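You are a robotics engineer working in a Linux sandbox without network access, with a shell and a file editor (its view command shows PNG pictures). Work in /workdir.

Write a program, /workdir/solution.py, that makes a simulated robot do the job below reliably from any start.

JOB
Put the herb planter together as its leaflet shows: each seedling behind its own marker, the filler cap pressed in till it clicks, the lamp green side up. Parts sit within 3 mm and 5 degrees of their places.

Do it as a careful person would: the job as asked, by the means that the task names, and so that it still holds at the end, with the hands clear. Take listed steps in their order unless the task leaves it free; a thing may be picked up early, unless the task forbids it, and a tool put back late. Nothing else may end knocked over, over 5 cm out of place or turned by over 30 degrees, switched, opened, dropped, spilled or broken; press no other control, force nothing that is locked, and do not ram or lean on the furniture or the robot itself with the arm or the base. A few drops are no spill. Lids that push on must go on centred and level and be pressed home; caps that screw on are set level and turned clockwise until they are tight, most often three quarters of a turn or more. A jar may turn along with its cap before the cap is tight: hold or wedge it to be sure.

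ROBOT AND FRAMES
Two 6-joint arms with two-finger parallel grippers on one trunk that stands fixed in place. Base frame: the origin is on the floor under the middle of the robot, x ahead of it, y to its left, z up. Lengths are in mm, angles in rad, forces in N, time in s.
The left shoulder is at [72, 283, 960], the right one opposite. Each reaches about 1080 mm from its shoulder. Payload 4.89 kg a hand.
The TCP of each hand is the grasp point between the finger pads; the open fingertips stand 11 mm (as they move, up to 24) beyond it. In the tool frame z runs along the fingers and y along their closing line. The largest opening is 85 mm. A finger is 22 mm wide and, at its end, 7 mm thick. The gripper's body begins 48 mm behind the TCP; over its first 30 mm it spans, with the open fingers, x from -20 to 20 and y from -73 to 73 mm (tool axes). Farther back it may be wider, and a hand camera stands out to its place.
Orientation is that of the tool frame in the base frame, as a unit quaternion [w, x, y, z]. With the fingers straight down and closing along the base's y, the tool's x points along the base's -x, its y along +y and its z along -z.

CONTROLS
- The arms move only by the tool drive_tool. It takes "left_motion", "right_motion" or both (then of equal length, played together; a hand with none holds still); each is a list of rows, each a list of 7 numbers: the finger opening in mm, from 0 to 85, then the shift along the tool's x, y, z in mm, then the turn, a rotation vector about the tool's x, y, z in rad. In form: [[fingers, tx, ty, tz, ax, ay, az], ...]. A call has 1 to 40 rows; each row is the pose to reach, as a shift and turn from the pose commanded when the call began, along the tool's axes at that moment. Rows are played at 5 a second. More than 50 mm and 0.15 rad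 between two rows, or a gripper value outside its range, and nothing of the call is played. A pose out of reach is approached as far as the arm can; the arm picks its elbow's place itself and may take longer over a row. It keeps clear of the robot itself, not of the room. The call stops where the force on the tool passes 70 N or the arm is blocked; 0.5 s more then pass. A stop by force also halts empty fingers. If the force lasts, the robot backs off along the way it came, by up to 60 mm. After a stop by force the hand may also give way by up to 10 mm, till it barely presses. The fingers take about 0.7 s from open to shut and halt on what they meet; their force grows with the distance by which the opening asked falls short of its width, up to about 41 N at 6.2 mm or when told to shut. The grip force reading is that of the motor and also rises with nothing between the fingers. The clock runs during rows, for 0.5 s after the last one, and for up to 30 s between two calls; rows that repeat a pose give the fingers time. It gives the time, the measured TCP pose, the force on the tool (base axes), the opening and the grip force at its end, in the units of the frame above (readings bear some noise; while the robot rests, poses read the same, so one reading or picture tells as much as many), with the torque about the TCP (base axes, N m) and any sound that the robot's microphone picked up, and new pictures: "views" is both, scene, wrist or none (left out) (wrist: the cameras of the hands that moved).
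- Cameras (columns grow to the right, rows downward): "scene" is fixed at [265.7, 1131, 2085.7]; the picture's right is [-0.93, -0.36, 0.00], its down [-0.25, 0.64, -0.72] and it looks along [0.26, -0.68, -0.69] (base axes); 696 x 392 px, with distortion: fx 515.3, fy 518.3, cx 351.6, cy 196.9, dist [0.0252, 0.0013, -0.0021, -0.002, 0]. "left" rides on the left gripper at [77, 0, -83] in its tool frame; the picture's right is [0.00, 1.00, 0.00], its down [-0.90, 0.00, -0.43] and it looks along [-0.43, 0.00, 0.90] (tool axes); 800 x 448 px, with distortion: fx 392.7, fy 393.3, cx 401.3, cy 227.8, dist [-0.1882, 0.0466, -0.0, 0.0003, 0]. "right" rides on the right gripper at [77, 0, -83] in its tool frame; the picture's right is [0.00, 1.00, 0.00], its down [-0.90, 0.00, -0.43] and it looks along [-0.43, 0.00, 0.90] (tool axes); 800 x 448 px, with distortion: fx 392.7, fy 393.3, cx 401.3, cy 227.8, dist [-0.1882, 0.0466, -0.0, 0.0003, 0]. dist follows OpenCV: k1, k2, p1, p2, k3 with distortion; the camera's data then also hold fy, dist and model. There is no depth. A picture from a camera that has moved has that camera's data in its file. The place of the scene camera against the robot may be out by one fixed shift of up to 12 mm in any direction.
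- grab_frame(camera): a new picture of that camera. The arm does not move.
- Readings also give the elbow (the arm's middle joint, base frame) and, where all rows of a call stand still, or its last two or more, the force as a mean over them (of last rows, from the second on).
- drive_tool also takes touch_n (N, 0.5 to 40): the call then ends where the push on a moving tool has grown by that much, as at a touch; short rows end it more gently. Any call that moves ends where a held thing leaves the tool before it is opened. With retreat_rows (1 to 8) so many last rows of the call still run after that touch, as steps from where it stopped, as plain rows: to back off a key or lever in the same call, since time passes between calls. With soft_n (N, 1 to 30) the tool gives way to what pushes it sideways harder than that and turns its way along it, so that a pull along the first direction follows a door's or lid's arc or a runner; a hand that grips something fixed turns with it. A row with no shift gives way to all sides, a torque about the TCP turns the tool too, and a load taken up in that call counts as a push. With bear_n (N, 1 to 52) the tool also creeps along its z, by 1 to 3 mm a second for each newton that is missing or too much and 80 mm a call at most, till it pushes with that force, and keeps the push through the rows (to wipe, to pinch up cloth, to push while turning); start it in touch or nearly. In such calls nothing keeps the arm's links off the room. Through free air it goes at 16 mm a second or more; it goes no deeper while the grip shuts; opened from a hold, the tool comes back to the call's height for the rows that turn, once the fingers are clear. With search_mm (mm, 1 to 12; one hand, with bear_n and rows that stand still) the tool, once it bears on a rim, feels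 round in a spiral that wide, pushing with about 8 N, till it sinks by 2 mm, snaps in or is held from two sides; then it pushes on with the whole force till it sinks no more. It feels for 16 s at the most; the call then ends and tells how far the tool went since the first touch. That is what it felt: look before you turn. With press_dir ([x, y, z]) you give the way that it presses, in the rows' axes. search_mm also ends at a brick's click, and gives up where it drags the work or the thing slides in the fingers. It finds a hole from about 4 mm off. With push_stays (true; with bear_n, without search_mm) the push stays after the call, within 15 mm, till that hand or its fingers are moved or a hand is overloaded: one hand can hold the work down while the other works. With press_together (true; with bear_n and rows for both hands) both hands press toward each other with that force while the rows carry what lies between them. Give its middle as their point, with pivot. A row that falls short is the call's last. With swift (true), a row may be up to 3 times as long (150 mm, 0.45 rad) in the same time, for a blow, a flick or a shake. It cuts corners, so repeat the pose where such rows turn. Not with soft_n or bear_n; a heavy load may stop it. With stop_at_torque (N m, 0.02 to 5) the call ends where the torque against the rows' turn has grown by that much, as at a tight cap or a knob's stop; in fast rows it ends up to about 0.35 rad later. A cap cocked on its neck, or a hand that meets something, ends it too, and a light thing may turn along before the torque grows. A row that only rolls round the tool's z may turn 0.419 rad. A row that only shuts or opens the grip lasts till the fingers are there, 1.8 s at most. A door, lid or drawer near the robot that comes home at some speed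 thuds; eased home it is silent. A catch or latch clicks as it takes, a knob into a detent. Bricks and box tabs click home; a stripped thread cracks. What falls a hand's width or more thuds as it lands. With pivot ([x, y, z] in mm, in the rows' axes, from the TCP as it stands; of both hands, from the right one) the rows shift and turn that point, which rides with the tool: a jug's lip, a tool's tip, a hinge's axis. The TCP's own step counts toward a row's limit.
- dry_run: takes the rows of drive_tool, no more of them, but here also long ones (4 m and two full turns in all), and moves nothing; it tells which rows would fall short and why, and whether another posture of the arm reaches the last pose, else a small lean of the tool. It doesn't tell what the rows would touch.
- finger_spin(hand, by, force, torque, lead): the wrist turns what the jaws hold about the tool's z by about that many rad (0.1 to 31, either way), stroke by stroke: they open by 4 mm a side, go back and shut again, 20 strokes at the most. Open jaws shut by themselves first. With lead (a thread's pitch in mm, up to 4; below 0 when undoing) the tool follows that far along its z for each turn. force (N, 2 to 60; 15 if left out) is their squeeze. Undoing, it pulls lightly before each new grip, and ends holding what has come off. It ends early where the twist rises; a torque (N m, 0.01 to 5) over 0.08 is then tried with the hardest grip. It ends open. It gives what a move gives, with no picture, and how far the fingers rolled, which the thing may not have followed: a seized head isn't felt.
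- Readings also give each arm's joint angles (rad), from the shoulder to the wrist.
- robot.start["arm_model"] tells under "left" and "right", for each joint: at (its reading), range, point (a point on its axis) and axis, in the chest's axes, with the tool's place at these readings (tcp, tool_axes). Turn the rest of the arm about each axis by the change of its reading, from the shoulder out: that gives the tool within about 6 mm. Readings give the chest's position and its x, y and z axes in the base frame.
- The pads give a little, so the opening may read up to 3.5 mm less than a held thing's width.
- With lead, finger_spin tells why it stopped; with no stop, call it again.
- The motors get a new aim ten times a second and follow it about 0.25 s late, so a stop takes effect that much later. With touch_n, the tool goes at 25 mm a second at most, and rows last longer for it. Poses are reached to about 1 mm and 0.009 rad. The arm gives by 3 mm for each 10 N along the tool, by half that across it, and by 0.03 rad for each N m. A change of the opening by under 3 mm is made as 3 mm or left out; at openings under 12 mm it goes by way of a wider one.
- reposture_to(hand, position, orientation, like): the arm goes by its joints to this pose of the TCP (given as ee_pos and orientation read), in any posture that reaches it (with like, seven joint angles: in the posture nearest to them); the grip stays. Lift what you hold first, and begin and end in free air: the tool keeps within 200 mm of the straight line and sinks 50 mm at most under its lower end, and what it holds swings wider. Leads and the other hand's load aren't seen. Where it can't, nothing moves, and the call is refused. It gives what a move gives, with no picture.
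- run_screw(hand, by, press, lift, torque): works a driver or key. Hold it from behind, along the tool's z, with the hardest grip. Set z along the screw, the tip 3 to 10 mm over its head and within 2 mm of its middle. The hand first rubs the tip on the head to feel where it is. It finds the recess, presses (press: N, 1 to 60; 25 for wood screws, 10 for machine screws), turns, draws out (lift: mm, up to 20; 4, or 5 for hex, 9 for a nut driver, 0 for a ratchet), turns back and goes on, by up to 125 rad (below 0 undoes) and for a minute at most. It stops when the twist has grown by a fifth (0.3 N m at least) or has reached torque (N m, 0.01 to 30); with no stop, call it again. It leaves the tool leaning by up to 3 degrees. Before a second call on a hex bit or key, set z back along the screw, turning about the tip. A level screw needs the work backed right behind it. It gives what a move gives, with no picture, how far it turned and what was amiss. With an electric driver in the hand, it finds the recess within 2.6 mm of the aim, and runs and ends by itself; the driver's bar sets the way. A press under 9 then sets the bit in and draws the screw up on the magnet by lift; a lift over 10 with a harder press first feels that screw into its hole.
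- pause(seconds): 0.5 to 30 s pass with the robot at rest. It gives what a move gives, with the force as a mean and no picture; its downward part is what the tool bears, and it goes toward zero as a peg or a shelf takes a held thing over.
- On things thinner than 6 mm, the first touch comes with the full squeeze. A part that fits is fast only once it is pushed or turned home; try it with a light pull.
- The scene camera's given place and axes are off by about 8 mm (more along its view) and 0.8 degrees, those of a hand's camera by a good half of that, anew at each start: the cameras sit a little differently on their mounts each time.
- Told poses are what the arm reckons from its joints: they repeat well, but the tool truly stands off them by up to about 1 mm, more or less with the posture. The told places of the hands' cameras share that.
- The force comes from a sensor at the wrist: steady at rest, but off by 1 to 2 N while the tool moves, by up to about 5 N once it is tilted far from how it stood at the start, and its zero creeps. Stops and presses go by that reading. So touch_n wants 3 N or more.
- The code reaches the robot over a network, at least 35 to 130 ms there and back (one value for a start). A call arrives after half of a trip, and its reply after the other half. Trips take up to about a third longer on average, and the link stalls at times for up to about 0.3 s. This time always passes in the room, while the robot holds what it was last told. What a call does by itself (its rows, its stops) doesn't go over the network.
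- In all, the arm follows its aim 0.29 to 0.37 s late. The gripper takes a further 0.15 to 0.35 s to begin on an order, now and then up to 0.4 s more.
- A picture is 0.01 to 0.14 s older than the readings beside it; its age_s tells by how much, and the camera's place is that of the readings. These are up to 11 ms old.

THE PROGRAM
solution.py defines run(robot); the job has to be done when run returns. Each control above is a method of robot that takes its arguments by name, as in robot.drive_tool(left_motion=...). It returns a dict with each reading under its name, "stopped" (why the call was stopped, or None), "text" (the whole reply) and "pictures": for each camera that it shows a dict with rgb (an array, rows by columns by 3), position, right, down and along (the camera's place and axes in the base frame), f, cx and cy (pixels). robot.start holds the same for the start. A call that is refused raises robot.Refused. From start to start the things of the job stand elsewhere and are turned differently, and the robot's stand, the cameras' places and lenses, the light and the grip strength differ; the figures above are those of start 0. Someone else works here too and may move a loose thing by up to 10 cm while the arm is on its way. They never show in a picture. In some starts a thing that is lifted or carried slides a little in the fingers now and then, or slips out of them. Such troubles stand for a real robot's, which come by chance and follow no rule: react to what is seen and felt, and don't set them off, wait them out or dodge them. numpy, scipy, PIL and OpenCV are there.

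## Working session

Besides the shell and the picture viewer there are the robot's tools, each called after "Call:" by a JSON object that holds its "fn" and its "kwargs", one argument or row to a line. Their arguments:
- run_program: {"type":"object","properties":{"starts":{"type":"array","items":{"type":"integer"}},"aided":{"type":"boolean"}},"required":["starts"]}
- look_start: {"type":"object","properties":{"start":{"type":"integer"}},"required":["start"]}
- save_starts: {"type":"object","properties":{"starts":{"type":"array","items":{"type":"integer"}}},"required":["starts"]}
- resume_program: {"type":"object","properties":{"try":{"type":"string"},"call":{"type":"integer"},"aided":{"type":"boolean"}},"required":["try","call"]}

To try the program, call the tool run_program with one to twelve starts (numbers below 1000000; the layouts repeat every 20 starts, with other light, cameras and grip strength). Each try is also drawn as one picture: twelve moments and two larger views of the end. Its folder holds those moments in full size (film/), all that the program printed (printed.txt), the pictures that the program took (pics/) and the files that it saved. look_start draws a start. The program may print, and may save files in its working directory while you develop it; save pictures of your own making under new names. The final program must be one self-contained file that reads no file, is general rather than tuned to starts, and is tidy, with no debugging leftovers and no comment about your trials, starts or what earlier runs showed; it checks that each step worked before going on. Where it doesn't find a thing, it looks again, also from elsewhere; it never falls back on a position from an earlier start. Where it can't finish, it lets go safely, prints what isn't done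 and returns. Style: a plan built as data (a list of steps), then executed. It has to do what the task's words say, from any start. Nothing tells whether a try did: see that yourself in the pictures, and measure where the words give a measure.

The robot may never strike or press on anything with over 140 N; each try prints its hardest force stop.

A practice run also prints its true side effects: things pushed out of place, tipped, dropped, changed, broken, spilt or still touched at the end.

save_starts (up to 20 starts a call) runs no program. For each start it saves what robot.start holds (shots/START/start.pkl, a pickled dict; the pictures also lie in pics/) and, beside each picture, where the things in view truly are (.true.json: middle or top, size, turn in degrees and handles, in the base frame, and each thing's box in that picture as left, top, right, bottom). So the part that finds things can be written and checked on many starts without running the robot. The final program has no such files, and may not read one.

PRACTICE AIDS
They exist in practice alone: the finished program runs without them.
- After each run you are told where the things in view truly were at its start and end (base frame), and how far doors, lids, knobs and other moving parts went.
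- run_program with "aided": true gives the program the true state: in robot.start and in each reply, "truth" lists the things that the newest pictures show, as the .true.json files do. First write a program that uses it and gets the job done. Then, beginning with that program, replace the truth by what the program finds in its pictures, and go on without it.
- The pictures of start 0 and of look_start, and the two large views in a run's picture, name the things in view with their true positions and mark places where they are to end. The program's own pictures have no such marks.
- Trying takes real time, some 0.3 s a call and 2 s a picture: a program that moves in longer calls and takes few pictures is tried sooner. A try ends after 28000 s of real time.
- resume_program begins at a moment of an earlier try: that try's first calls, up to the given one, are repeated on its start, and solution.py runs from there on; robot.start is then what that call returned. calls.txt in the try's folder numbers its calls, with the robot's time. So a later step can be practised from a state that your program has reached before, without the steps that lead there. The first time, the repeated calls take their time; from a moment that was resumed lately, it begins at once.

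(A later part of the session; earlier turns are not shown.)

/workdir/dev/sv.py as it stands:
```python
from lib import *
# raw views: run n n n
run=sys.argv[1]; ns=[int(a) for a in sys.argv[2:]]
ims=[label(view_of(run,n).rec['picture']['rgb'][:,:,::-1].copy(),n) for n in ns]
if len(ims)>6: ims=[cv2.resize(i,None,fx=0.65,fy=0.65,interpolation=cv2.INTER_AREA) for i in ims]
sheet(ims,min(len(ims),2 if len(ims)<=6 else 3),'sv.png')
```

```bash
cd /workdir/runs; awk '/STATE.*sage seedling/{f=1} f{print; n++} n>110{exit}' 021_start102/trace.txt | cut -c1-230
```

```text
 262.2  534 STATE 127 sage seedling
 262.7  534 FETCH sage seedling [674.24 255.47 825.78] left cost 3.0 ((0, 0, -6), 0, 32, 6) tilt 0 slack 281 roll 3
 262.8  539 view 62 left [674.9 255.8 907.4] call 128
 262.8  539   fit#309 sage seedling [62] [674.65 255.15 825.85] d [ 0.41 -0.32  0.07] [ 0.06 -0.33 -0.  ] e0.83 c0.97 n50 
 262.8  544   call 130 left {'touch_n': 5} [675.3, 254.8, 838.2] F [-0.2, -0.6, -0.5] w 47.0 47.6 0.1 
 262.8  546   call 131 left {} [675.3, 254.8, 838.4] F [-0.3, -0.3, -0.5] w 47.0 47.6 0.1 
 262.9  546 view 63 left [675.3 254.8 838.4] call 131
 262.9  546   fit#310 sage seedling [62, 63] [674.49 255.12 825.78] d [-0.16 -0.03 -0.07] [ 0.04 -0.71 -0.  ] e0.86 c0.94 n111 
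 262.9  550   call 133 left {} [674.0, 255.5, 837.9] F [-0.2, -0.7, -0.6] w 30.0 30.4 0.2 {'stopped': 'stopped in row 4 (left hand): the held thing left the tool; the commanded pose is now the measured one'}
 262.9  551   call 134 left {} [674.0, 255.5, 838.0] F [-0.1, -0.6, -1.0] w 30.0 30.8 0.1 
 263.0  553 view 64 left [674.2 255.5 903.7] call 135
 263.0  553   fit#311 sage seedling [64] [674.85 255.66 891.12] d [ 0.03  0.17 -0.06] [0.03 0.02 0.  ] e0.37 c0.56 n39 HAND
 263.0  553   fit#312 sage seedling [64] [678.59 255.41 885.76] d [ 3.77 -0.09 -5.41] [-0.11 -3.3  -0.  ] e0.66 c0.81 n39 SLID
 263.1  553   fit#318 sage seedling [64] [676.63 256.13 883.61] d [ 1.75  0.63 -2.65] [ 0.15 -2.06  0.02] e0.61 c0.63 n33 SLID
 263.1  553   fit#319 sage seedling [64] [676.17 255.71 883.98] d [ 1.42  0.22 -2.12] [  0.04 -14.2    0.01] e0.59 c0.63 n36 SLID
 263.1  553   fit#320 sage seedling [64] [675.89 255.51 886.6 ] d [0.96 0.01 0.24] [-0.16  4.19 -0.04] e0.69 c0.74 n29 SLID
 263.2  553   fit#323 sage seedling [64] [677.31 256.2  880.35] d [ 2.44  0.71 -0.91] [ 0.05 -1.95  0.01] e0.62 c0.63 n34 SLID
 263.4  558 view 65 left [803.1 121.1 944.9] call 136
 263.4  558   fit#327 sage seedling [65] [801.69 121.68 927.87] d [ 0.36 -0.03  0.04] [0.   0.23 0.  ] e0.42 c0.74 n30 HAND
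 263.5  558   fit#330 sage seedling [65] [802.18 122.66 926.14] d [ 1.49  0.78 -1.64] [-0.2  -2.4  -0.06] e0.60 c0.74 n39 SLID
 263.5  558   fit#331 sage seedling [65] [803.93 120.9  926.81] d [ 1.28 -0.47 -1.35] [-0.38 -1.32 -0.02] e0.67 c0.70 n30 SLID
 263.5  558   fit#333 sage seedling [65] [804.77 120.89 919.64] d [ 3.43 -0.82 -3.18] [0.37 3.14 0.02] e0.69 c0.86 n40 SLID
 263.5  558   fit#334 sage seedling [65] [804.7  120.44 921.73] d [ 2.74 -1.11 -1.21] [1.1  4.74 0.01] e0.71 c0.74 n32 SLID
 263.5  558   fit#336 sage seedling [65] [804.61 121.74 922.54] d [ 1.96  0.37 -0.63] [ 0.14 -0.01  0.04] e0.57 c0.70 n32 SLID
 263.6  558   fit#338 sage seedling [65] [805.73 120.29 914.06] d [ 4.4  -1.43 -3.77] [0.67 3.23 0.02] e0.73 c0.97 n44 SLID
 263.6  558   fit#339 sage seedling [65] [804.44 120.51 915.99] d [ 2.48 -1.04 -1.95] [ 0.57  3.26 -0.01] e0.76 c0.74 n38 SLID
 263.6  558   fit#341 sage seedling [65] [803.06 121.78 918.27] d [0.41 0.41 0.1 ] [0.54 0.79 0.09] e0.71 c0.70 n29 SLID
 263.6  558 PRINT sage seedling: the sage seedling has slid in the fingers
 263.7  558 view 66 left [803.1 121.1 944.9] call 137
 263.7  558   fit#343 sage seedling [66] [804.5  120.44 915.74] d [ 0.05 -0.07 -0.25] [-0.02  0.02 -0.  ] e0.73 c0.63 n38 HAND
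 263.7  558   fit#345 sage seedling [66] [805.63 120.66 918.97] d [-0.82  0.67  2.37] [ 0.25  1.16 -0.01] e0.59 c0.70 n41 SLID
 263.7  558   fit#346 sage seedling [66] [806.51 119.87 911.15] d [ 4.11 -1.17 -4.49] [ 0.38  0.57 -0.01] e0.76 c0.97 n46 SLID
 263.7  558   fit#347 sage seedling [66] [806.91 120.2  916.1 ] d [-1.71  0.79 -1.5 ] [0.71 1.52 0.1 ] e0.77 c0.70 n32 SLID
 263.8  558   fit#349 sage seedling [66] [805.51 120.18 909.72] d [ 1.05 -0.33 -1.27] [ 0.61  3.11 -0.01] e0.68 c0.63 n40 SLID
 263.8  558   fit#352 sage seedling [66] [807.12 119.97 915.57] d [-1.51  0.56  2.97] [-0.05 -0.28  0.01] e0.63 c0.70 n21 SLID
 263.8  558   fit#355 sage seedling [66] [806.98 120.69 904.89] d [ 0.53  0.7  -1.71] [0.89 1.19 0.1 ] e0.69 c0.70 n48 SLID
 263.9  558   fit#357 sage seedling [66] [808.93 119.34 907.57] d [ 0.31 -0.07 -0.03] [-0.08 -0.31  0.  ] e0.56 c0.70 n23 SLID
 263.9  558 STATE 137 sage seedling
 264.0  563 view 67 left [802.  122.  957.4] call 138
 264.0  563   fit#359 sage seedling [67] [801.74 121.7  928.24] d [ 0.02 -0.08 -0.21] [ 0.02 -0.07 -0.  ] e0.73 c0.71 n38 HAND
 264.0  563   fit#360 sage seedling [67] [802.8  122.08 927.4 ] d [ 1.09  0.3  -1.06] [-1.37  4.01  0.02] e0.75 c0.86 n39 SLID
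 264.1  563   fit#363 sage seedling [67] [804.16 122.2  930.49] d [-1.81 -0.7   0.7 ] [-0.71  2.21 -0.02] e0.78 c0.70 n32 SLID
 264.1  563   fit#365 sage seedling [67] [802.24 121.87 922.17] d [ 0.53  0.09 -1.28] [-0.81  2.56  0.01] e0.82 c0.74 n41 SLID
 264.1  563   fit#368 sage seedling [67] [804.57 122.49 927.52] d [-1.39 -0.42  2.73] [ 0.18 -0.61  0.  ] e0.61 c0.70 n21 SLID
 264.2  563   fit#371 sage seedling [67] [804.08 123.41 921.72] d [0.34 1.09 2.79] [0.07 1.46 0.06] e0.63 c0.70 n44 SLID
 264.3  563   fit#375 deck [67] [789.89  49.71 835.13] d [0.48 0.16 0.06] [ 0.02  0.05 -0.02] e0.97 c0.94 n134 
 264.3  566   call 140 left {'touch_n': 5} [801.0, 121.5, 948.7] F [-0.5, 0.1, -0.7] w 30.0 30.8 0.4 
 264.3  573   call 144 left {'touch_n': 5} [802.2, 122.7, 938.3] F [-0.3, -0.1, -1.2] w 30.0 30.8 1.1 
 264.3  575   call 145 left {'touch_n': 5} [802.6, 122.6, 915.1] F [-0.1, -0.2, -1.5] w 30.0 30.8 0.5 {'stopped': 'TOUCH'}
 264.3  575 LOWERED sage seedling left 23.7 early 0.0 side [0.43 0.59] tool [-0.26 -0.06 -0.96] roll 25
 264.3  577 PRINT sage seedling: the sage seedling did not go in
 264.4  577 view 68 left [802.3 122.7 957.3] call 147
 264.4  577   fit#376 sage seedling [68] [801.68 122.13 928.35] d [-0.34 -0.34 -0.  ] [-0.27  0.66  0.  ] e0.42 c0.08 n36 HAND
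 264.4  577   fit#380 sage seedling [68] [807.69 123.75 926.2 ] d [ 1.42  0.15 -3.49] [-0.36  1.71  0.03] e0.59 c0.70 n32 SLID
 264.5  577   fit#385 sage seedling [68] [807.86 123.92 925.37] d [1.58 0.31 0.68] [-0.84  3.3   0.02] e0.62 c0.70 n31 SLID
 264.5  577   fit#390 sage seedling [68] [807.45 123.82 916.75] d [ 1.18  0.22 -2.94] [-0.23  0.64 -0.01] e0.60 c0.70 n39 SLID
 264.6  577 STATE 147 sage seedling
 264.7  581 view 69 left [801.6 122.3 960.4] call 148
 264.7  581   fit#392 sage seedling [69] [802.82 121.54 927.93] d [ 1.21 -0.05 -0.04] [ 0.1  -0.25 -0.  ] e0.62 c0.70 n31 HAND
 264.7  581   fit#393 sage seedling [69] [803.42 123.73 921.61] d [ 1.8   2.13 -6.37] [-3.16  1.5   0.  ] e0.72 c0.70 n47 SLID
 264.7  581   fit#394 sage seedling [69] [804.12 125.77 925.55] d [ 1.2   1.91 -3.17] [-0.62  0.2  -0.02] e0.66 c0.70 n37 SLID
 264.7  581   fit#395 sage seedling [69] [802.17 120.1  926.73] d [ 1.9   0.82 -0.82] [ 2.16 -1.75  0.05] e0.60 c0.70 n44 SLID
 264.8  581   fit#398 sage seedling [69] [803.   122.67 923.35] d [1.39 1.07 0.38] [ 0.09 -0.1  -0.  ] e0.67 c0.70 n33 SLID
 264.8  581   fit#399 sage seedling [69] [802.04 121.75 925.32] d [-0.88 -2.1   1.6 ] [-0.66  0.3  -0.01] e0.58 c0.70 n23 SLID
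 264.8  581   fit#403 sage seedling [69] [802.85 122.7  916.24] d [ 1.24  1.1  -1.73] [-0.71  0.15 -0.  ] e0.66 c0.70 n37 SLID
 264.9  581   fit#404 sage seedling [69] [802.85 122.88 921.24] d [-0.06 -0.98  2.52] [ 0.47 -0.42 -0.02] e0.67 c0.70 n24 SLID
 264.9  581   fit#406 sage seedling [69] [804.56 125.97 921.8 ] d [ 0.21 -0.35  1.85] [-0.09 -0.07 -0.03] e0.62 c0.70 n23 SLID
 264.9  581   fit#408 deck [69] [789.9   49.86 835.16] d [0.01 0.15 0.03] [-0.   -0.    0.01] e0.87 c0.92 n103 
 265.0  584 view 70 left [800.8 123.4 960.7] call 149
 265.0  584   fit#409 sage seedling [70] [801.49 122.24 928.25] d [ 1.23 -0.07 -0.03] [ 0.1  -0.25 -0.  ] e0.63 c0.70 n31 HAND
 265.0  584   fit#410 sage seedling [70] [801.86 124.34 922.04] d [ 1.61  2.03 -6.25] [-2.7   1.52  0.03] e0.66 c0.70 n47 SLID
 265.1  584   fit#415 sage seedling [70] [801.93 124.72 920.63] d [ 1.68  2.41 -2.65] [-3.57  1.57  0.05] e0.72 c0.85 n48 SLID
 265.1  584   fit#420 sage seedling [70] [801.28 123.34 916.2 ] d [ 1.03  1.03 -2.09] [-0.71  0.11  0.01] e0.64 c0.70 n37 SLID
 265.2  584   fit#421 sage seedling [70] [801.43 123.46 921.61] d [-0.15 -1.11  2.63] [ 0.34 -0.34 -0.02] e0.63 c0.70 n24 SLID
 265.2  584   fit#423 sage seedling [70] [803.1  126.9  921.14] d [ 0.08 -0.15  0.98] [-0.16  0.05 -0.01] e0.56 c0.70 n23 SLID
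 265.2  584   fit#425 deck [70] [789.71  49.82 835.31] d [-0.19 -0.04  0.15] [-0.02 -0.01 -0.04] e0.91 c0.92 n104 
 265.3  586 view 71 left [800.9 122.2 961.1] call 150
 265.3  586   fit#426 sage seedling [71] [801.86 121.12 928.55] d [ 1.21 -0.08 -0.13] [ 0.13 -0.27 -0.  ] e0.62 c0.70 n31 HAND
 265.4  586   fit#432 sage seedling [71] [802.53 123.49 921.14] d [ 1.87  2.3  -2.54] [-3.57  1.6   0.02] e0.65 c0.85 n48 SLID
 265.4  586   fit#433 sage seedling [71] [800.78 121.4  926.24] d [-1.19 -2.05  1.85] [-1.06  0.61  0.  ] e0.60 c0.70 n23 SLID
 265.4  586   fit#434 sage seedling [71] [801.05 119.61 922.04] d [ 1.74  0.74 -1.25] [ 2.45 -2.02  0.06] e0.60 c0.70 n48 SLID
 265.4  586   fit#437 sage seedling [71] [801.69 121.99 917.49] d [ 1.03  0.79 -1.19] [-0.43  0.06  0.  ] e0.63 c0.70 n36 SLID
 265.5  586   fit#438 sage seedling [71] [801.81 122.72 920.28] d [-0.16 -0.74  0.89] [ 0.32 -0.27 -0.01] e0.59 c0.70 n24 SLID
 265.5  586   fit#440 sage seedling [71] [803.55 125.74 921.81] d [ 0.14 -0.19  1.22] [-0.11 -0.01 -0.02] e0.58 c0.70 n23 SLID
 265.5  586   fit#442 deck [71] [789.69  50.06 835.1 ] d [-0.02  0.24 -0.21] [-0.02  0.    0.01] e0.90 c0.92 n104 
 265.5  589   call 152 left {'touch_n': 5} [800.5, 123.0, 951.2] F [-0.3, -0.7, -1.8] w 30.0 30.8 0.1 
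 265.6  595   call 156 left {'touch_n': 5} [800.1, 122.5, 942.0] F [-0.4, -1.2, -2.1] w 30.0 30.8 0.4 
 265.6  598   call 157 left {'touch_n': 5} [800.6, 122.8, 901.0] F [-0.6, -0.9, -1.7] w 30.0 30.4 0.0 
 265.6  600   call 158 left {'touch_n': 5} [800.5, 122.9, 894.2] F [-0.4, -1.4, -1.6] w 30.0 30.4 0.1 
 265.6  600 LOWERED sage seedling left -0.6 early 0.0 side [-0.24 -0.15] tool [-0.23 -0.39 -0.89] roll 62
 265.6  603   call 159 left {} [800.6, 122.8, 894.4] F [-0.2, -0.9, -1.7] w 47.0 47.6 0.0 
 265.6  604 view 72 left [816.4 150.  957. ] call 160
 265.7  604   fit#443 sage seedling [72] [802.58 122.01 862.56] d [ 0.91 -0.01  0.36] [0.   0.09 0.  ] e0.50 c0.70 n30 
 265.7  604 STATE 160 dill seedling
 266.2  604 FETCH dill seedling [749.56 255.55 825.35] left cost 3.7 ((0, 0, -6), 0, 32, 6) tilt 0 slack 206 roll 3
 266.3  612 view 73 left [749.9 254.8 907. ] call 161
 266.3  612   fit#444 dill seedling [73] [750.06 255.09 825.33] d [ 0.5  -0.46 -0.02] [-0.16 -0.3  -0.  ] e0.74 c0.97 n50 
 266.3  618   call 163 left {'touch_n': 5} [750.9, 255.0, 837.1] F [-0.6, -0.5, -0.3] w 47.0 47.6 0.1 
 266.3  619   call 164 left {} [750.9, 255.0, 837.2] F [-0.2, -0.2, -0.3] w 47.0 47.6 0.1 
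 266.4  619 view 74 left [750.9 255.  837.2] call 164
 266.4  619   fit#445 dill seedling [73, 74] [749.66 255.09 825.25] d [-0.4   0.01 -0.08] [-0.06 -0.89 -0.  ] e0.89 c0.94 n111 
 266.4  622   call 166 left {} [748.5, 255.5, 837.7] F [0.0, -0.2, -0.1] w 30.0 30.8 2.7 {'stopped': 'stopped in row 4 (left hand): the held thing left the tool; the commanded pose is now the measured one'}
 266.4  624   call 167 left {} [748.5, 255.5, 837.7] F [0.1, -0.3, 0.0] w 30.0 30.8 2.0 
 266.5  626 view 75 left [748.5 255.5 903.7] call 168
 266.5  626   fit#446 dill seedling [75] [750.02 256.12 892.18] d [0.34 0.52 0.43] [ 0.07 -0.59 -0.  ] e0.58 c0.81 n38 HAND
 266.5  626   fit#447 dill seedling [75] [751.84 254.92 888.44] d [ 2.15 -0.67 -3.32] [-0.17 -3.35 -0.03] e0.73 c0.88 n38 SLID
 266.5  626   fit#448 dill seedling [75] [749.92 255.25 892.66] d [ 0.25 -0.35  0.75] [0.09 0.27 0.01] e0.57 c0.79 n36 SLID
 266.6  626   fit#449 dill seedling [75] [752.46 255.58 887.54] d [ 2.78 -0.01 -4.06] [-0.12 -8.31 -0.05] e0.63 c0.75 n40 SLID
 266.6  626   fit#450 dill seedling [75] [750.66 255.82 892.75] d [1.04 0.23 0.68] [-0.13  7.63  0.02] e0.63 c0.97 n33 SLID
 266.6  626   fit#453 dill seedling [75] [750.95 255.85 884.95] d [ 1.28  0.26 -1.96] [ 0.03 -1.39 -0.01] e0.57 c0.97 n34 SLID
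 266.6  626   fit#455 dill seedling [75] [749.85 255.57 887.74] d [ 0.22 -0.02  0.66] [-0.1   3.33 -0.  ] e0.60 c0.97 n29 SLID
```

```bash
cd /workdir/dev; python sv.py 021_start102 63 64 65 66 67 68
```

```text
(no output)
```

View /workdir/v/sv.png

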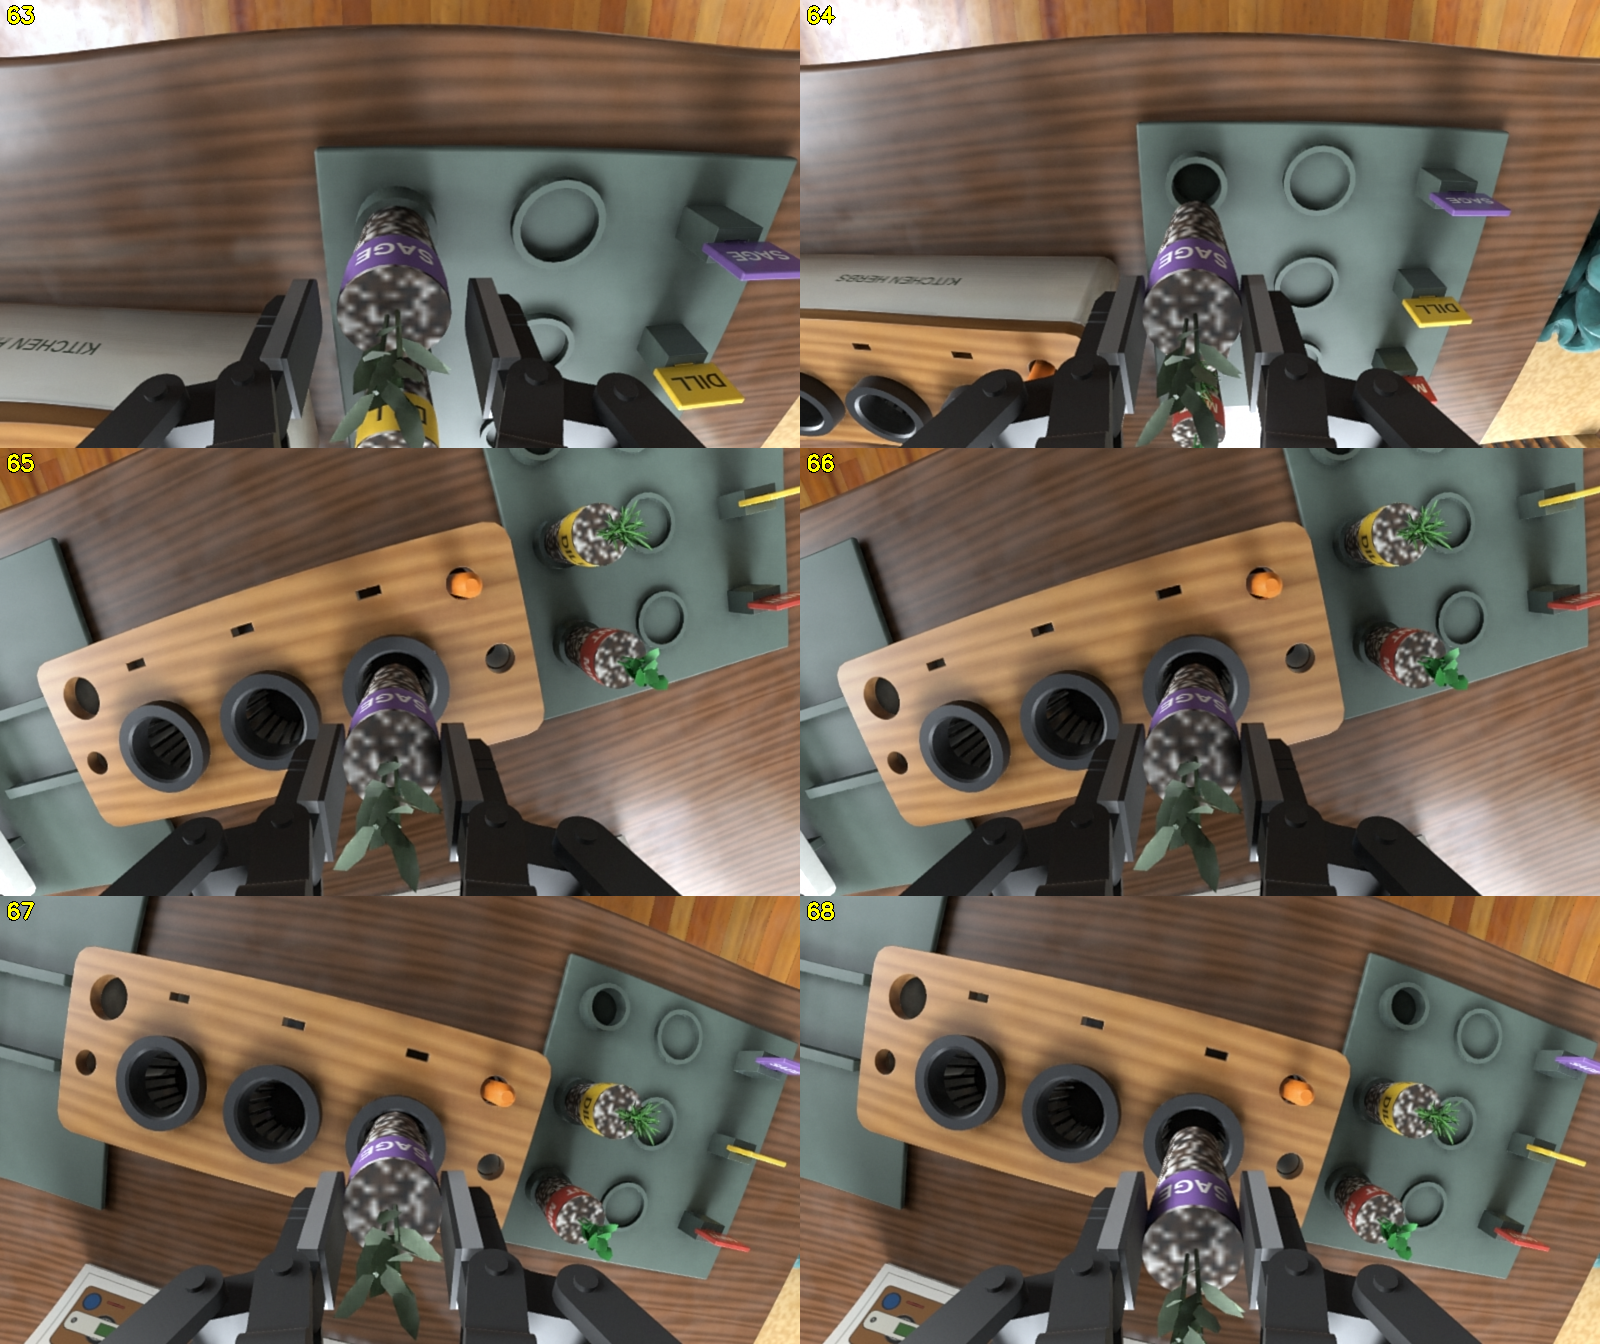

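```bash
cd /workdir/runs; awk '/STATE.*left post/{f=1} f{print; n++} n>150{exit}' 021_start100/trace.txt | grep -v SLID | cut -c1-250
```

```text
 417.2 1308 STATE 348 left post
 418.3 1308 FETCH post [ 665.07 -421.09  956.83] right cost 7.9 ((0, 0, -40), 0, 14, 14) tilt 20 slack 376 roll -2
 418.5 1314 view 138 right [ 639.3 -414.8  993.4] call 349
 418.5 1314   fit#639 post [138] [ 664.57 -420.4   957.44] d [-0.5   0.69  0.61] [-0.04  0.73  0.  ] e0.81 c0.70 n95 
 418.5 1319   call 351 right {'touch_n': 5} [661.3, -420.3, 927.9] F [0.4, -0.3, 0.2] w 34.0 33.9 0.2 
 418.5 1320   call 352 right {} [661.3, -420.3, 927.9] F [0.4, 0.2, 0.1] w 34.0 33.9 0.1 
 418.5 1320 view 139 right [ 661.3 -420.3  927.9] call 352
 418.6 1320   fit#640 post [138, 139] [ 664.83 -420.57  957.27] d [ 0.27 -0.17 -0.17] [ 0.16  0.51 -0.  ] e0.81 c0.70 n191 
 418.6 1324   call 354 right {} [661.1, -418.6, 926.8] F [0.4, -0.3, 0.0] w 0.0 14.0 41.7 
 418.6 1326 view 140 right [ 660.6 -418.7  985.5] call 355
 418.7 1326   fit#641 post [140] [ 664.54 -419.14 1016.15] d [-0.06  0.46  0.18] [-0.19  0.03  0.  ] e0.80 c0.70 n92 HAND
 419.2 1335   OFF call 356 right aim [ 800.6   127.96 1015.78] off [-2.4   0.44 -1.48] [-0.11  0.09  0.36]
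 419.2 1335 view 141 right [ 798.2  128.4 1014.3] call 356
 419.3 1335   fit#642 post [141] [ 802.01  130.56 1044.98] d [0.77 0.64 0.12] [-0.9   1.11  0.01] e0.68 c0.70 n92 HAND
 419.6 1335   fit#658 deck [141] [790.69   0.49 834.  ] d [0.11 1.05 0.07] [-0.    0.01  0.09] e0.91 c0.86 n41 
 419.6 1337 view 142 right [ 799.8  128.8 1015.8] call 357
 419.6 1337   fit#659 post [142] [ 801.64  129.42 1046.56] d [-0.33 -0.44  0.11] [ 0.64 -0.93 -0.  ] e0.78 c0.70 n92 HAND
 419.7 1337   fit#660 deck [142] [790.8    0.3  834.05] d [ 0.12 -0.2   0.05] [-0.01  0.01 -0.  ] e0.91 c0.84 n41 
 419.8 1338 view 143 right [ 800.5  129.4 1016.3] call 358
 419.8 1338   fit#661 post [143] [ 805.    131.93 1046.84] d [0.97 0.6  0.05] [-0.78  1.13  0.01] e0.72 c0.70 n92 HAND
 420.1 1338   fit#677 deck [143] [790.69   0.34 834.07] d [-0.11  0.04  0.02] [ 0.    0.01 -0.03] e0.91 c0.97 n43 
 420.1 1342   call 360 right {'touch_n': 5} [800.3, 128.9, 1006.5] F [0.7, 0.8, -0.3] w 0.0 14.0 41.7 
 420.1 1348   call 364 right {'touch_n': 5} [800.6, 129.2, 1003.3] F [0.5, 0.4, 0.9] w 0.0 14.0 42.2 {'stopped': 'TOUCH'}
 420.2 1366   call 365 right {'bear_n': 10, 'search_mm': 3} [798.0, 128.4, 1002.9] F [1.2, 0.3, 8.3] w 0.0 13.6 41.6 {'the right tool went since the first touch': '[-2.2, -0.7, -0.5]'}
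 420.2 1366 LOWERED post left 45.0 early 0.0 side [-1.97 -0.48] tool [ 0.32  0.19 -0.93] roll 2
 420.2 1367   OFF call 366 right aim [ 798.   128.4 1015.9] off [-0.2  0.1 -5.7] [-0.04  0.59  0.02]
 420.2 1369 PRINT left post: the post did not go in
 420.3 1369 view 144 right [ 797.7  128.4 1016.4] call 368
 420.3 1369   fit#678 post [144] [ 799.31  128.84 1047.47] d [-0.37 -0.55  0.4 ] [ 0.69 -0.93  0.  ] e0.79 c0.70 n92 HAND
 420.3 1369 STATE 368 left post
 420.4 1371 view 145 right [ 800.6  129.2 1015.7] call 369
 420.4 1371   fit#679 post [145] [ 805.1   131.65 1046.56] d [1.03 0.65 0.36] [-0.93  1.33  0.01] e0.71 c0.70 n92 HAND
 420.7 1371   fit#695 deck [145] [790.37   0.23 834.08] d [-0.32 -0.11  0.01] [-0.01  0.01 -0.02] e0.91 c0.97 n42 
 420.8 1372 view 146 right [ 799.4  129.4 1015.6] call 370
 420.8 1372   fit#696 post [146] [ 801.25  130.04 1046.66] d [-0.22 -0.41  0.4 ] [ 0.55 -0.75 -0.  ] e0.76 c0.70 n92 HAND
 420.9 1372   fit#697 deck [146] [790.66   0.44 834.15] d [0.29 0.21 0.07] [-0.    0.    0.01] e0.91 c0.84 n41 
 420.9 1374 view 147 right [ 800.1  128.4 1015.8] call 371
 421.0 1374   fit#698 post [147] [ 804.64  130.33 1046.51] d [1.25 0.01 0.2 ] [-0.35  1.46 -0.01] e0.79 c0.70 n92 HAND
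 421.0 1374   fit#699 deck [147] [790.53   0.31 834.18] d [-0.13 -0.13  0.03] [-0.    0.01  0.01] e0.91 c0.97 n44 
 421.0 1377   call 373 right {'touch_n': 5} [799.2, 129.3, 1007.6] F [0.8, 0.7, 0.5] w 0.0 13.6 42.1 
 421.1 1384   call 377 right {'touch_n': 5} [799.5, 129.7, 1003.0] F [0.9, 0.7, 0.7] w 0.0 13.6 41.7 {'stopped': 'TOUCH'}
 421.1 1401   call 378 right {'bear_n': 10, 'search_mm': 3} [797.2, 128.7, 1002.4] F [1.7, 0.1, 7.5] w 0.0 13.6 41.8 {'the right tool went since the first touch': '[-1.9, -1.0, -0.4]'}
 421.1 1401 LOWERED post left 44.6 early 0.0 side [-2.55 -0.55] tool [ 0.32  0.18 -0.93] roll 2
 421.1 1402   OFF call 379 right aim [ 797.2   128.7  1015.85] off [-1.    0.4  -5.55] [-0.26  0.63  0.47]
 421.2 1404 PRINT left post: the post did not go in
 421.2 1404 view 148 right [ 798.2  128.5 1016.4] call 381
 421.2 1404   fit#700 post [148] [ 799.76  128.95 1047.64] d [-0.39 -0.71  0.57] [ 0.78 -0.99  0.01] e0.81 c0.70 n92 HAND
 421.2 1404 STATE 381 left post
 421.4 1406 view 149 right [ 800.7  129.2 1015.5] call 382
 421.4 1406   fit#701 post [149] [ 805.39  131.36 1045.9 ] d [ 1.34  0.21 -0.1 ] [-0.52  1.5  -0.01] e0.77 c0.70 n92 HAND
 421.5 1406   fit#702 deck [149] [790.59   0.37 834.19] d [0.06 0.06 0.01] [-0.01  0.01  0.03] e0.89 c0.97 n42 
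 421.5 1408 view 150 right [ 799.5  129.3 1016.5] call 383
 421.5 1408   fit#703 post [150] [ 801.38  130.   1047.71] d [-0.23 -0.55  0.56] [ 0.6  -0.74  0.  ] e0.79 c0.70 n92 HAND
 421.6 1408   fit#704 deck [150] [790.43   0.32 834.26] d [-0.16 -0.05  0.06] [ 0.01  0.   -0.07] e0.89 c0.84 n42 
 421.7 1409 view 151 right [ 800.3  129.2 1014.9] call 384
 421.7 1409   fit#705 post [151] [ 804.85  131.37 1045.19] d [ 1.19  0.31 -0.21] [-0.65  1.29  0.  ] e0.71 c0.70 n92 HAND
 422.0 1409   fit#721 deck [151] [790.42   0.26 834.29] d [-0.01 -0.06  0.03] [-0.01  0.    0.01] e0.91 c0.86 n42 
 422.0 1412   call 386 right {'touch_n': 5} [799.6, 128.7, 1007.0] F [0.7, 0.4, 0.6] w 0.0 13.6 42.0 
 422.0 1419   call 390 right {'touch_n': 5} [799.1, 128.9, 1002.8] F [0.7, 0.6, 1.4] w 0.0 13.6 41.8 {'stopped': 'TOUCH'}
 422.1 1436   call 391 right {'bear_n': 10, 'search_mm': 3} [799.5, 126.6, 1002.4] F [0.8, 2.2, 7.4] w 0.0 13.6 42.1 {'the right tool went since the first touch': '[0.3, -2.7, -0.4]'}
 422.1 1436 LOWERED post left 44.1 early 0.0 side [-0.21 -2.47] tool [ 0.32  0.19 -0.93] roll 2
 422.1 1438   OFF call 392 right aim [ 799.5   126.6  1016.33] off [ 0.2  -0.9  -5.93] [-0.71  0.42  0.  ]
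 422.1 1439 PRINT left post: the post did not go in
 422.2 1439 view 152 right [ 799.7  126.8 1016.9] call 394
 422.2 1439   fit#722 post [152] [ 801.77  127.09 1048.45] d [ 0.09 -0.47  0.88] [ 0.42 -0.24  0.01] e0.75 c0.70 n92 HAND
 422.4 1439 STATE 394 left post
 422.6 1441 view 153 right [ 800.   129.6 1016. ] call 395
 422.6 1441   fit#738 post [153] [ 802.66  130.63 1047.55] d [-0.48 -0.74  1.02] [ 0.92 -1.07 -0.  ] e0.85 c0.70 n92 HAND
 422.7 1441   fit#739 deck [153] [790.45   0.29 834.44] d [0.04 0.02 0.15] [ 0.01 -0.01 -0.05] e0.91 c0.97 n41 
 422.7 1443 view 154 right [ 800.   129.6 1015.2] call 396
 422.8 1443   fit#740 post [154] [ 804.4   132.03 1046.49] d [0.93 0.48 0.8 ] [-0.67  1.1   0.  ] e0.74 c0.70 n92 HAND
 423.1 1443   fit#756 deck [154] [790.32   0.38 834.37] d [-0.13  0.09 -0.07] [-0.01  0.02  0.07] e0.89 c0.97 n43 
 423.1 1445 view 155 right [ 800.2  128.2 1015.6] call 397
 423.2 1445   fit#757 post [155] [ 802.16  128.84 1047.19] d [-0.46 -0.74  0.96] [ 0.9  -1.09  0.  ] e0.84 c0.70 n92 HAND
 423.2 1445   fit#758 deck [155] [790.29   0.24 834.34] d [-0.03 -0.14 -0.03] [-0.01  0.01 -0.02] e0.90 c0.84 n43 
 423.2 1448   call 399 right {'touch_n': 5} [800.2, 129.8, 1006.3] F [0.5, 0.7, 0.7] w 0.0 13.6 41.4 
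 423.3 1455   call 403 right {'touch_n': 5} [800.1, 128.6, 996.8] F [0.7, 0.4, 0.5] w 0.0 13.6 42.2 
 423.3 1458   call 404 right {'touch_n': 5} [800.0, 128.9, 963.3] F [0.5, 0.5, 0.4] w 0.0 13.6 42.4 
 423.3 1460   call 405 right {'touch_n': 5} [799.7, 128.7, 957.8] F [0.9, 0.4, 0.9] w 0.0 13.6 41.3 {'stopped': 'TOUCH'}
 423.3 1460 LOWERED post left 0.4 early 0.0 side [-0.27 -0.56] tool [ 0.29  0.16 -0.94] roll 2
```

```bash
cd /workdir/dev; python sv.py 021_start100 139 140 143 144 153 154; python sf.py 021_start100 641 661 678 738 740 757; cd ../runs;  awk '/STATE.*right post/{f=1} f{print; n++} n>250{exit}' 021_start100/trace.txt | grep -E "LOWERED|PRINT|HAND|PUTBACK|since|FETCH" | cut -c1-200 | head -50
```

```text
 423.6 1464 FETCH post [ 735.   -421.01  956.69] right cost 1.0 ((0, 0, -40), 0, 14, 14) tilt 0 slack 217 roll -3
 424.0 1480   fit#762 post [159] [ 734.77 -420.07 1015.39] d [-0.23 -0.    0.24] [ 0.07 -0.23  0.  ] e0.89 c0.70 n89 HAND
 424.2 1486   fit#763 post [160] [ 803.31 -131.44 1045.97] d [1.24 0.16 0.52] [-0.52  1.78  0.01] e0.83 c0.70 n90 HAND
 424.4 1487   fit#765 post [161] [ 801.38 -132.63 1046.39] d [1.35 0.19 0.58] [-0.53  1.7   0.  ] e0.80 c0.70 n90 HAND
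 424.5 1513   call 421 right {'bear_n': 10, 'search_mm': 3} [801.5, -135.3, 1003.5] F [1.1, 1.6, 7.6] w 0.0 13.6 41.4 {'the right tool went since the first touch': '[0.5, -2.3, -0.4]'}
 424.5 1513 LOWERED post left 45.0 early 0.0 side [ 0.16 -2.42] tool [ 0.03  0.01 -1.  ] roll 3
 424.6 1515 PRINT right post: the post did not go in
 424.6 1515   fit#767 post [162] [ 801.72 -136.22 1047.18] d [ 1.53 -0.15  0.86] [-0.16  2.04  0.04] e0.86 c0.70 n88 HAND
 424.8 1517   fit#768 post [163] [ 801.09 -133.62 1047.35] d [ 1.43 -0.13  0.94] [-0.17  1.91  0.  ] e0.81 c0.70 n88 HAND
 425.0 1544   call 432 right {'bear_n': 10, 'search_mm': 3} [801.2, -134.0, 1003.3] F [1.0, 1.3, 8.0] w 0.0 13.6 42.1 {'the right tool went since the first touch': '[0.7, -2.1, -0.3]'}
 425.0 1544 LOWERED post left 44.5 early 0.0 side [ 0.17 -1.39] tool [ 0.03  0.01 -1.  ] roll 3
 425.0 1547 PRINT right post: the post did not go in
 425.0 1547   fit#770 post [164] [ 801.28 -134.31 1047.44] d [ 1.49 -0.14  0.43] [-0.25  2.2   0.02] e0.83 c0.70 n88 HAND
 425.2 1549   fit#771 post [165] [ 801.24 -132.68 1048.03] d [ 1.58 -0.05  0.31] [-0.34  2.36  0.  ] e0.80 c0.70 n88 HAND
 425.4 1550   fit#773 post [166] [ 800.88 -132.95 1047.67] d [1.67 0.01 0.46] [-0.38  2.38  0.01] e0.81 c0.70 n88 HAND
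 425.5 1578   call 444 right {'bear_n': 10, 'search_mm': 3} [800.8, -134.6, 1002.9] F [0.8, 1.5, 9.5] w 0.0 13.6 41.6 {'the right tool went since the first touch': '[0.8, -2.0, -0.3]'}
 425.5 1578 LOWERED post left 43.1 early 0.0 side [ 0.24 -2.23] tool [ 0.04  0.   -1.  ] roll 3
 425.5 1580 PRINT right post: the post did not go in
 425.6 1580   fit#775 post [167] [ 799.87 -134.57 1048.35] d [2.02 0.2  0.36] [-0.56  3.12  0.01] e0.79 c0.70 n88 HAND
 425.8 1582   fit#776 post [168] [ 800.4  -133.6  1047.72] d [ 1.68 -0.08 -0.07] [-0.46  2.94 -0.01] e0.81 c0.70 n89 HAND
 425.9 1584   fit#778 post [169] [ 799.89 -131.36 1050.15] d [ 1.76 -0.02  0.45] [-0.43  2.66 -0.01] e0.78 c0.70 n89 HAND
 426.1 1611   call 456 right {'bear_n': 10, 'search_mm': 3} [800.2, -132.7, 1002.6] F [1.4, 1.7, 8.6] w 0.0 13.6 42.0 {'the right tool went since the first touch': '[0.3, -1.9, -0.3]'}
 426.2 1628   call 457 right {'bear_n': 10, 'search_mm': 3} [800.3, -135.4, 1002.2] F [1.2, 1.9, 7.1] w 0.0 13.6 41.8 {'the right tool went since the first touch': '[0.3, -2.3, -0.2]'}
 426.2 1628 LOWERED post left 41.2 early 0.0 side [ 0.49 -4.12] tool [ 0.06  0.01 -1.  ] roll 3
 426.2 1631 PRINT right post: the post did not go in
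 426.3 1631   fit#780 post [170] [ 799.38 -135.63 1049.17] d [1.13 0.09 0.42] [-0.4   1.72 -0.  ] e0.78 c0.70 n89 HAND
 426.3 1631 PUTBACK post
 426.4 1663   call 467 right {'bear_n': 8, 'search_mm': 3} [731.3, -420.6, 955.1] F [2.0, 0.3, 7.6] w 0.0 13.6 41.9 {'the right tool went since the first touch': '[-3.5, -0.4, -0.2]'}
 426.4 1663 LOWERED post left 28.4 early 0.0 side [-3.72 -0.31] tool [ 0.02 -0.01 -1.  ] roll -4
 435.5 1686 PRINT right post: there is no way to grip the post
 444.9 1715 PRINT right post: there is no way to grip the post
 449.4 1745 PRINT right post: there is no way to grip the post
 453.9 1770 PRINT right post: there is no way to grip the post
 458.2 1795 PRINT right post: there is no way to grip the post
 462.4 1820 PRINT right post: there is no way to grip the post
 462.4 1830 PRINT Not done: right post; lamp, green side up; last look at the planter
```

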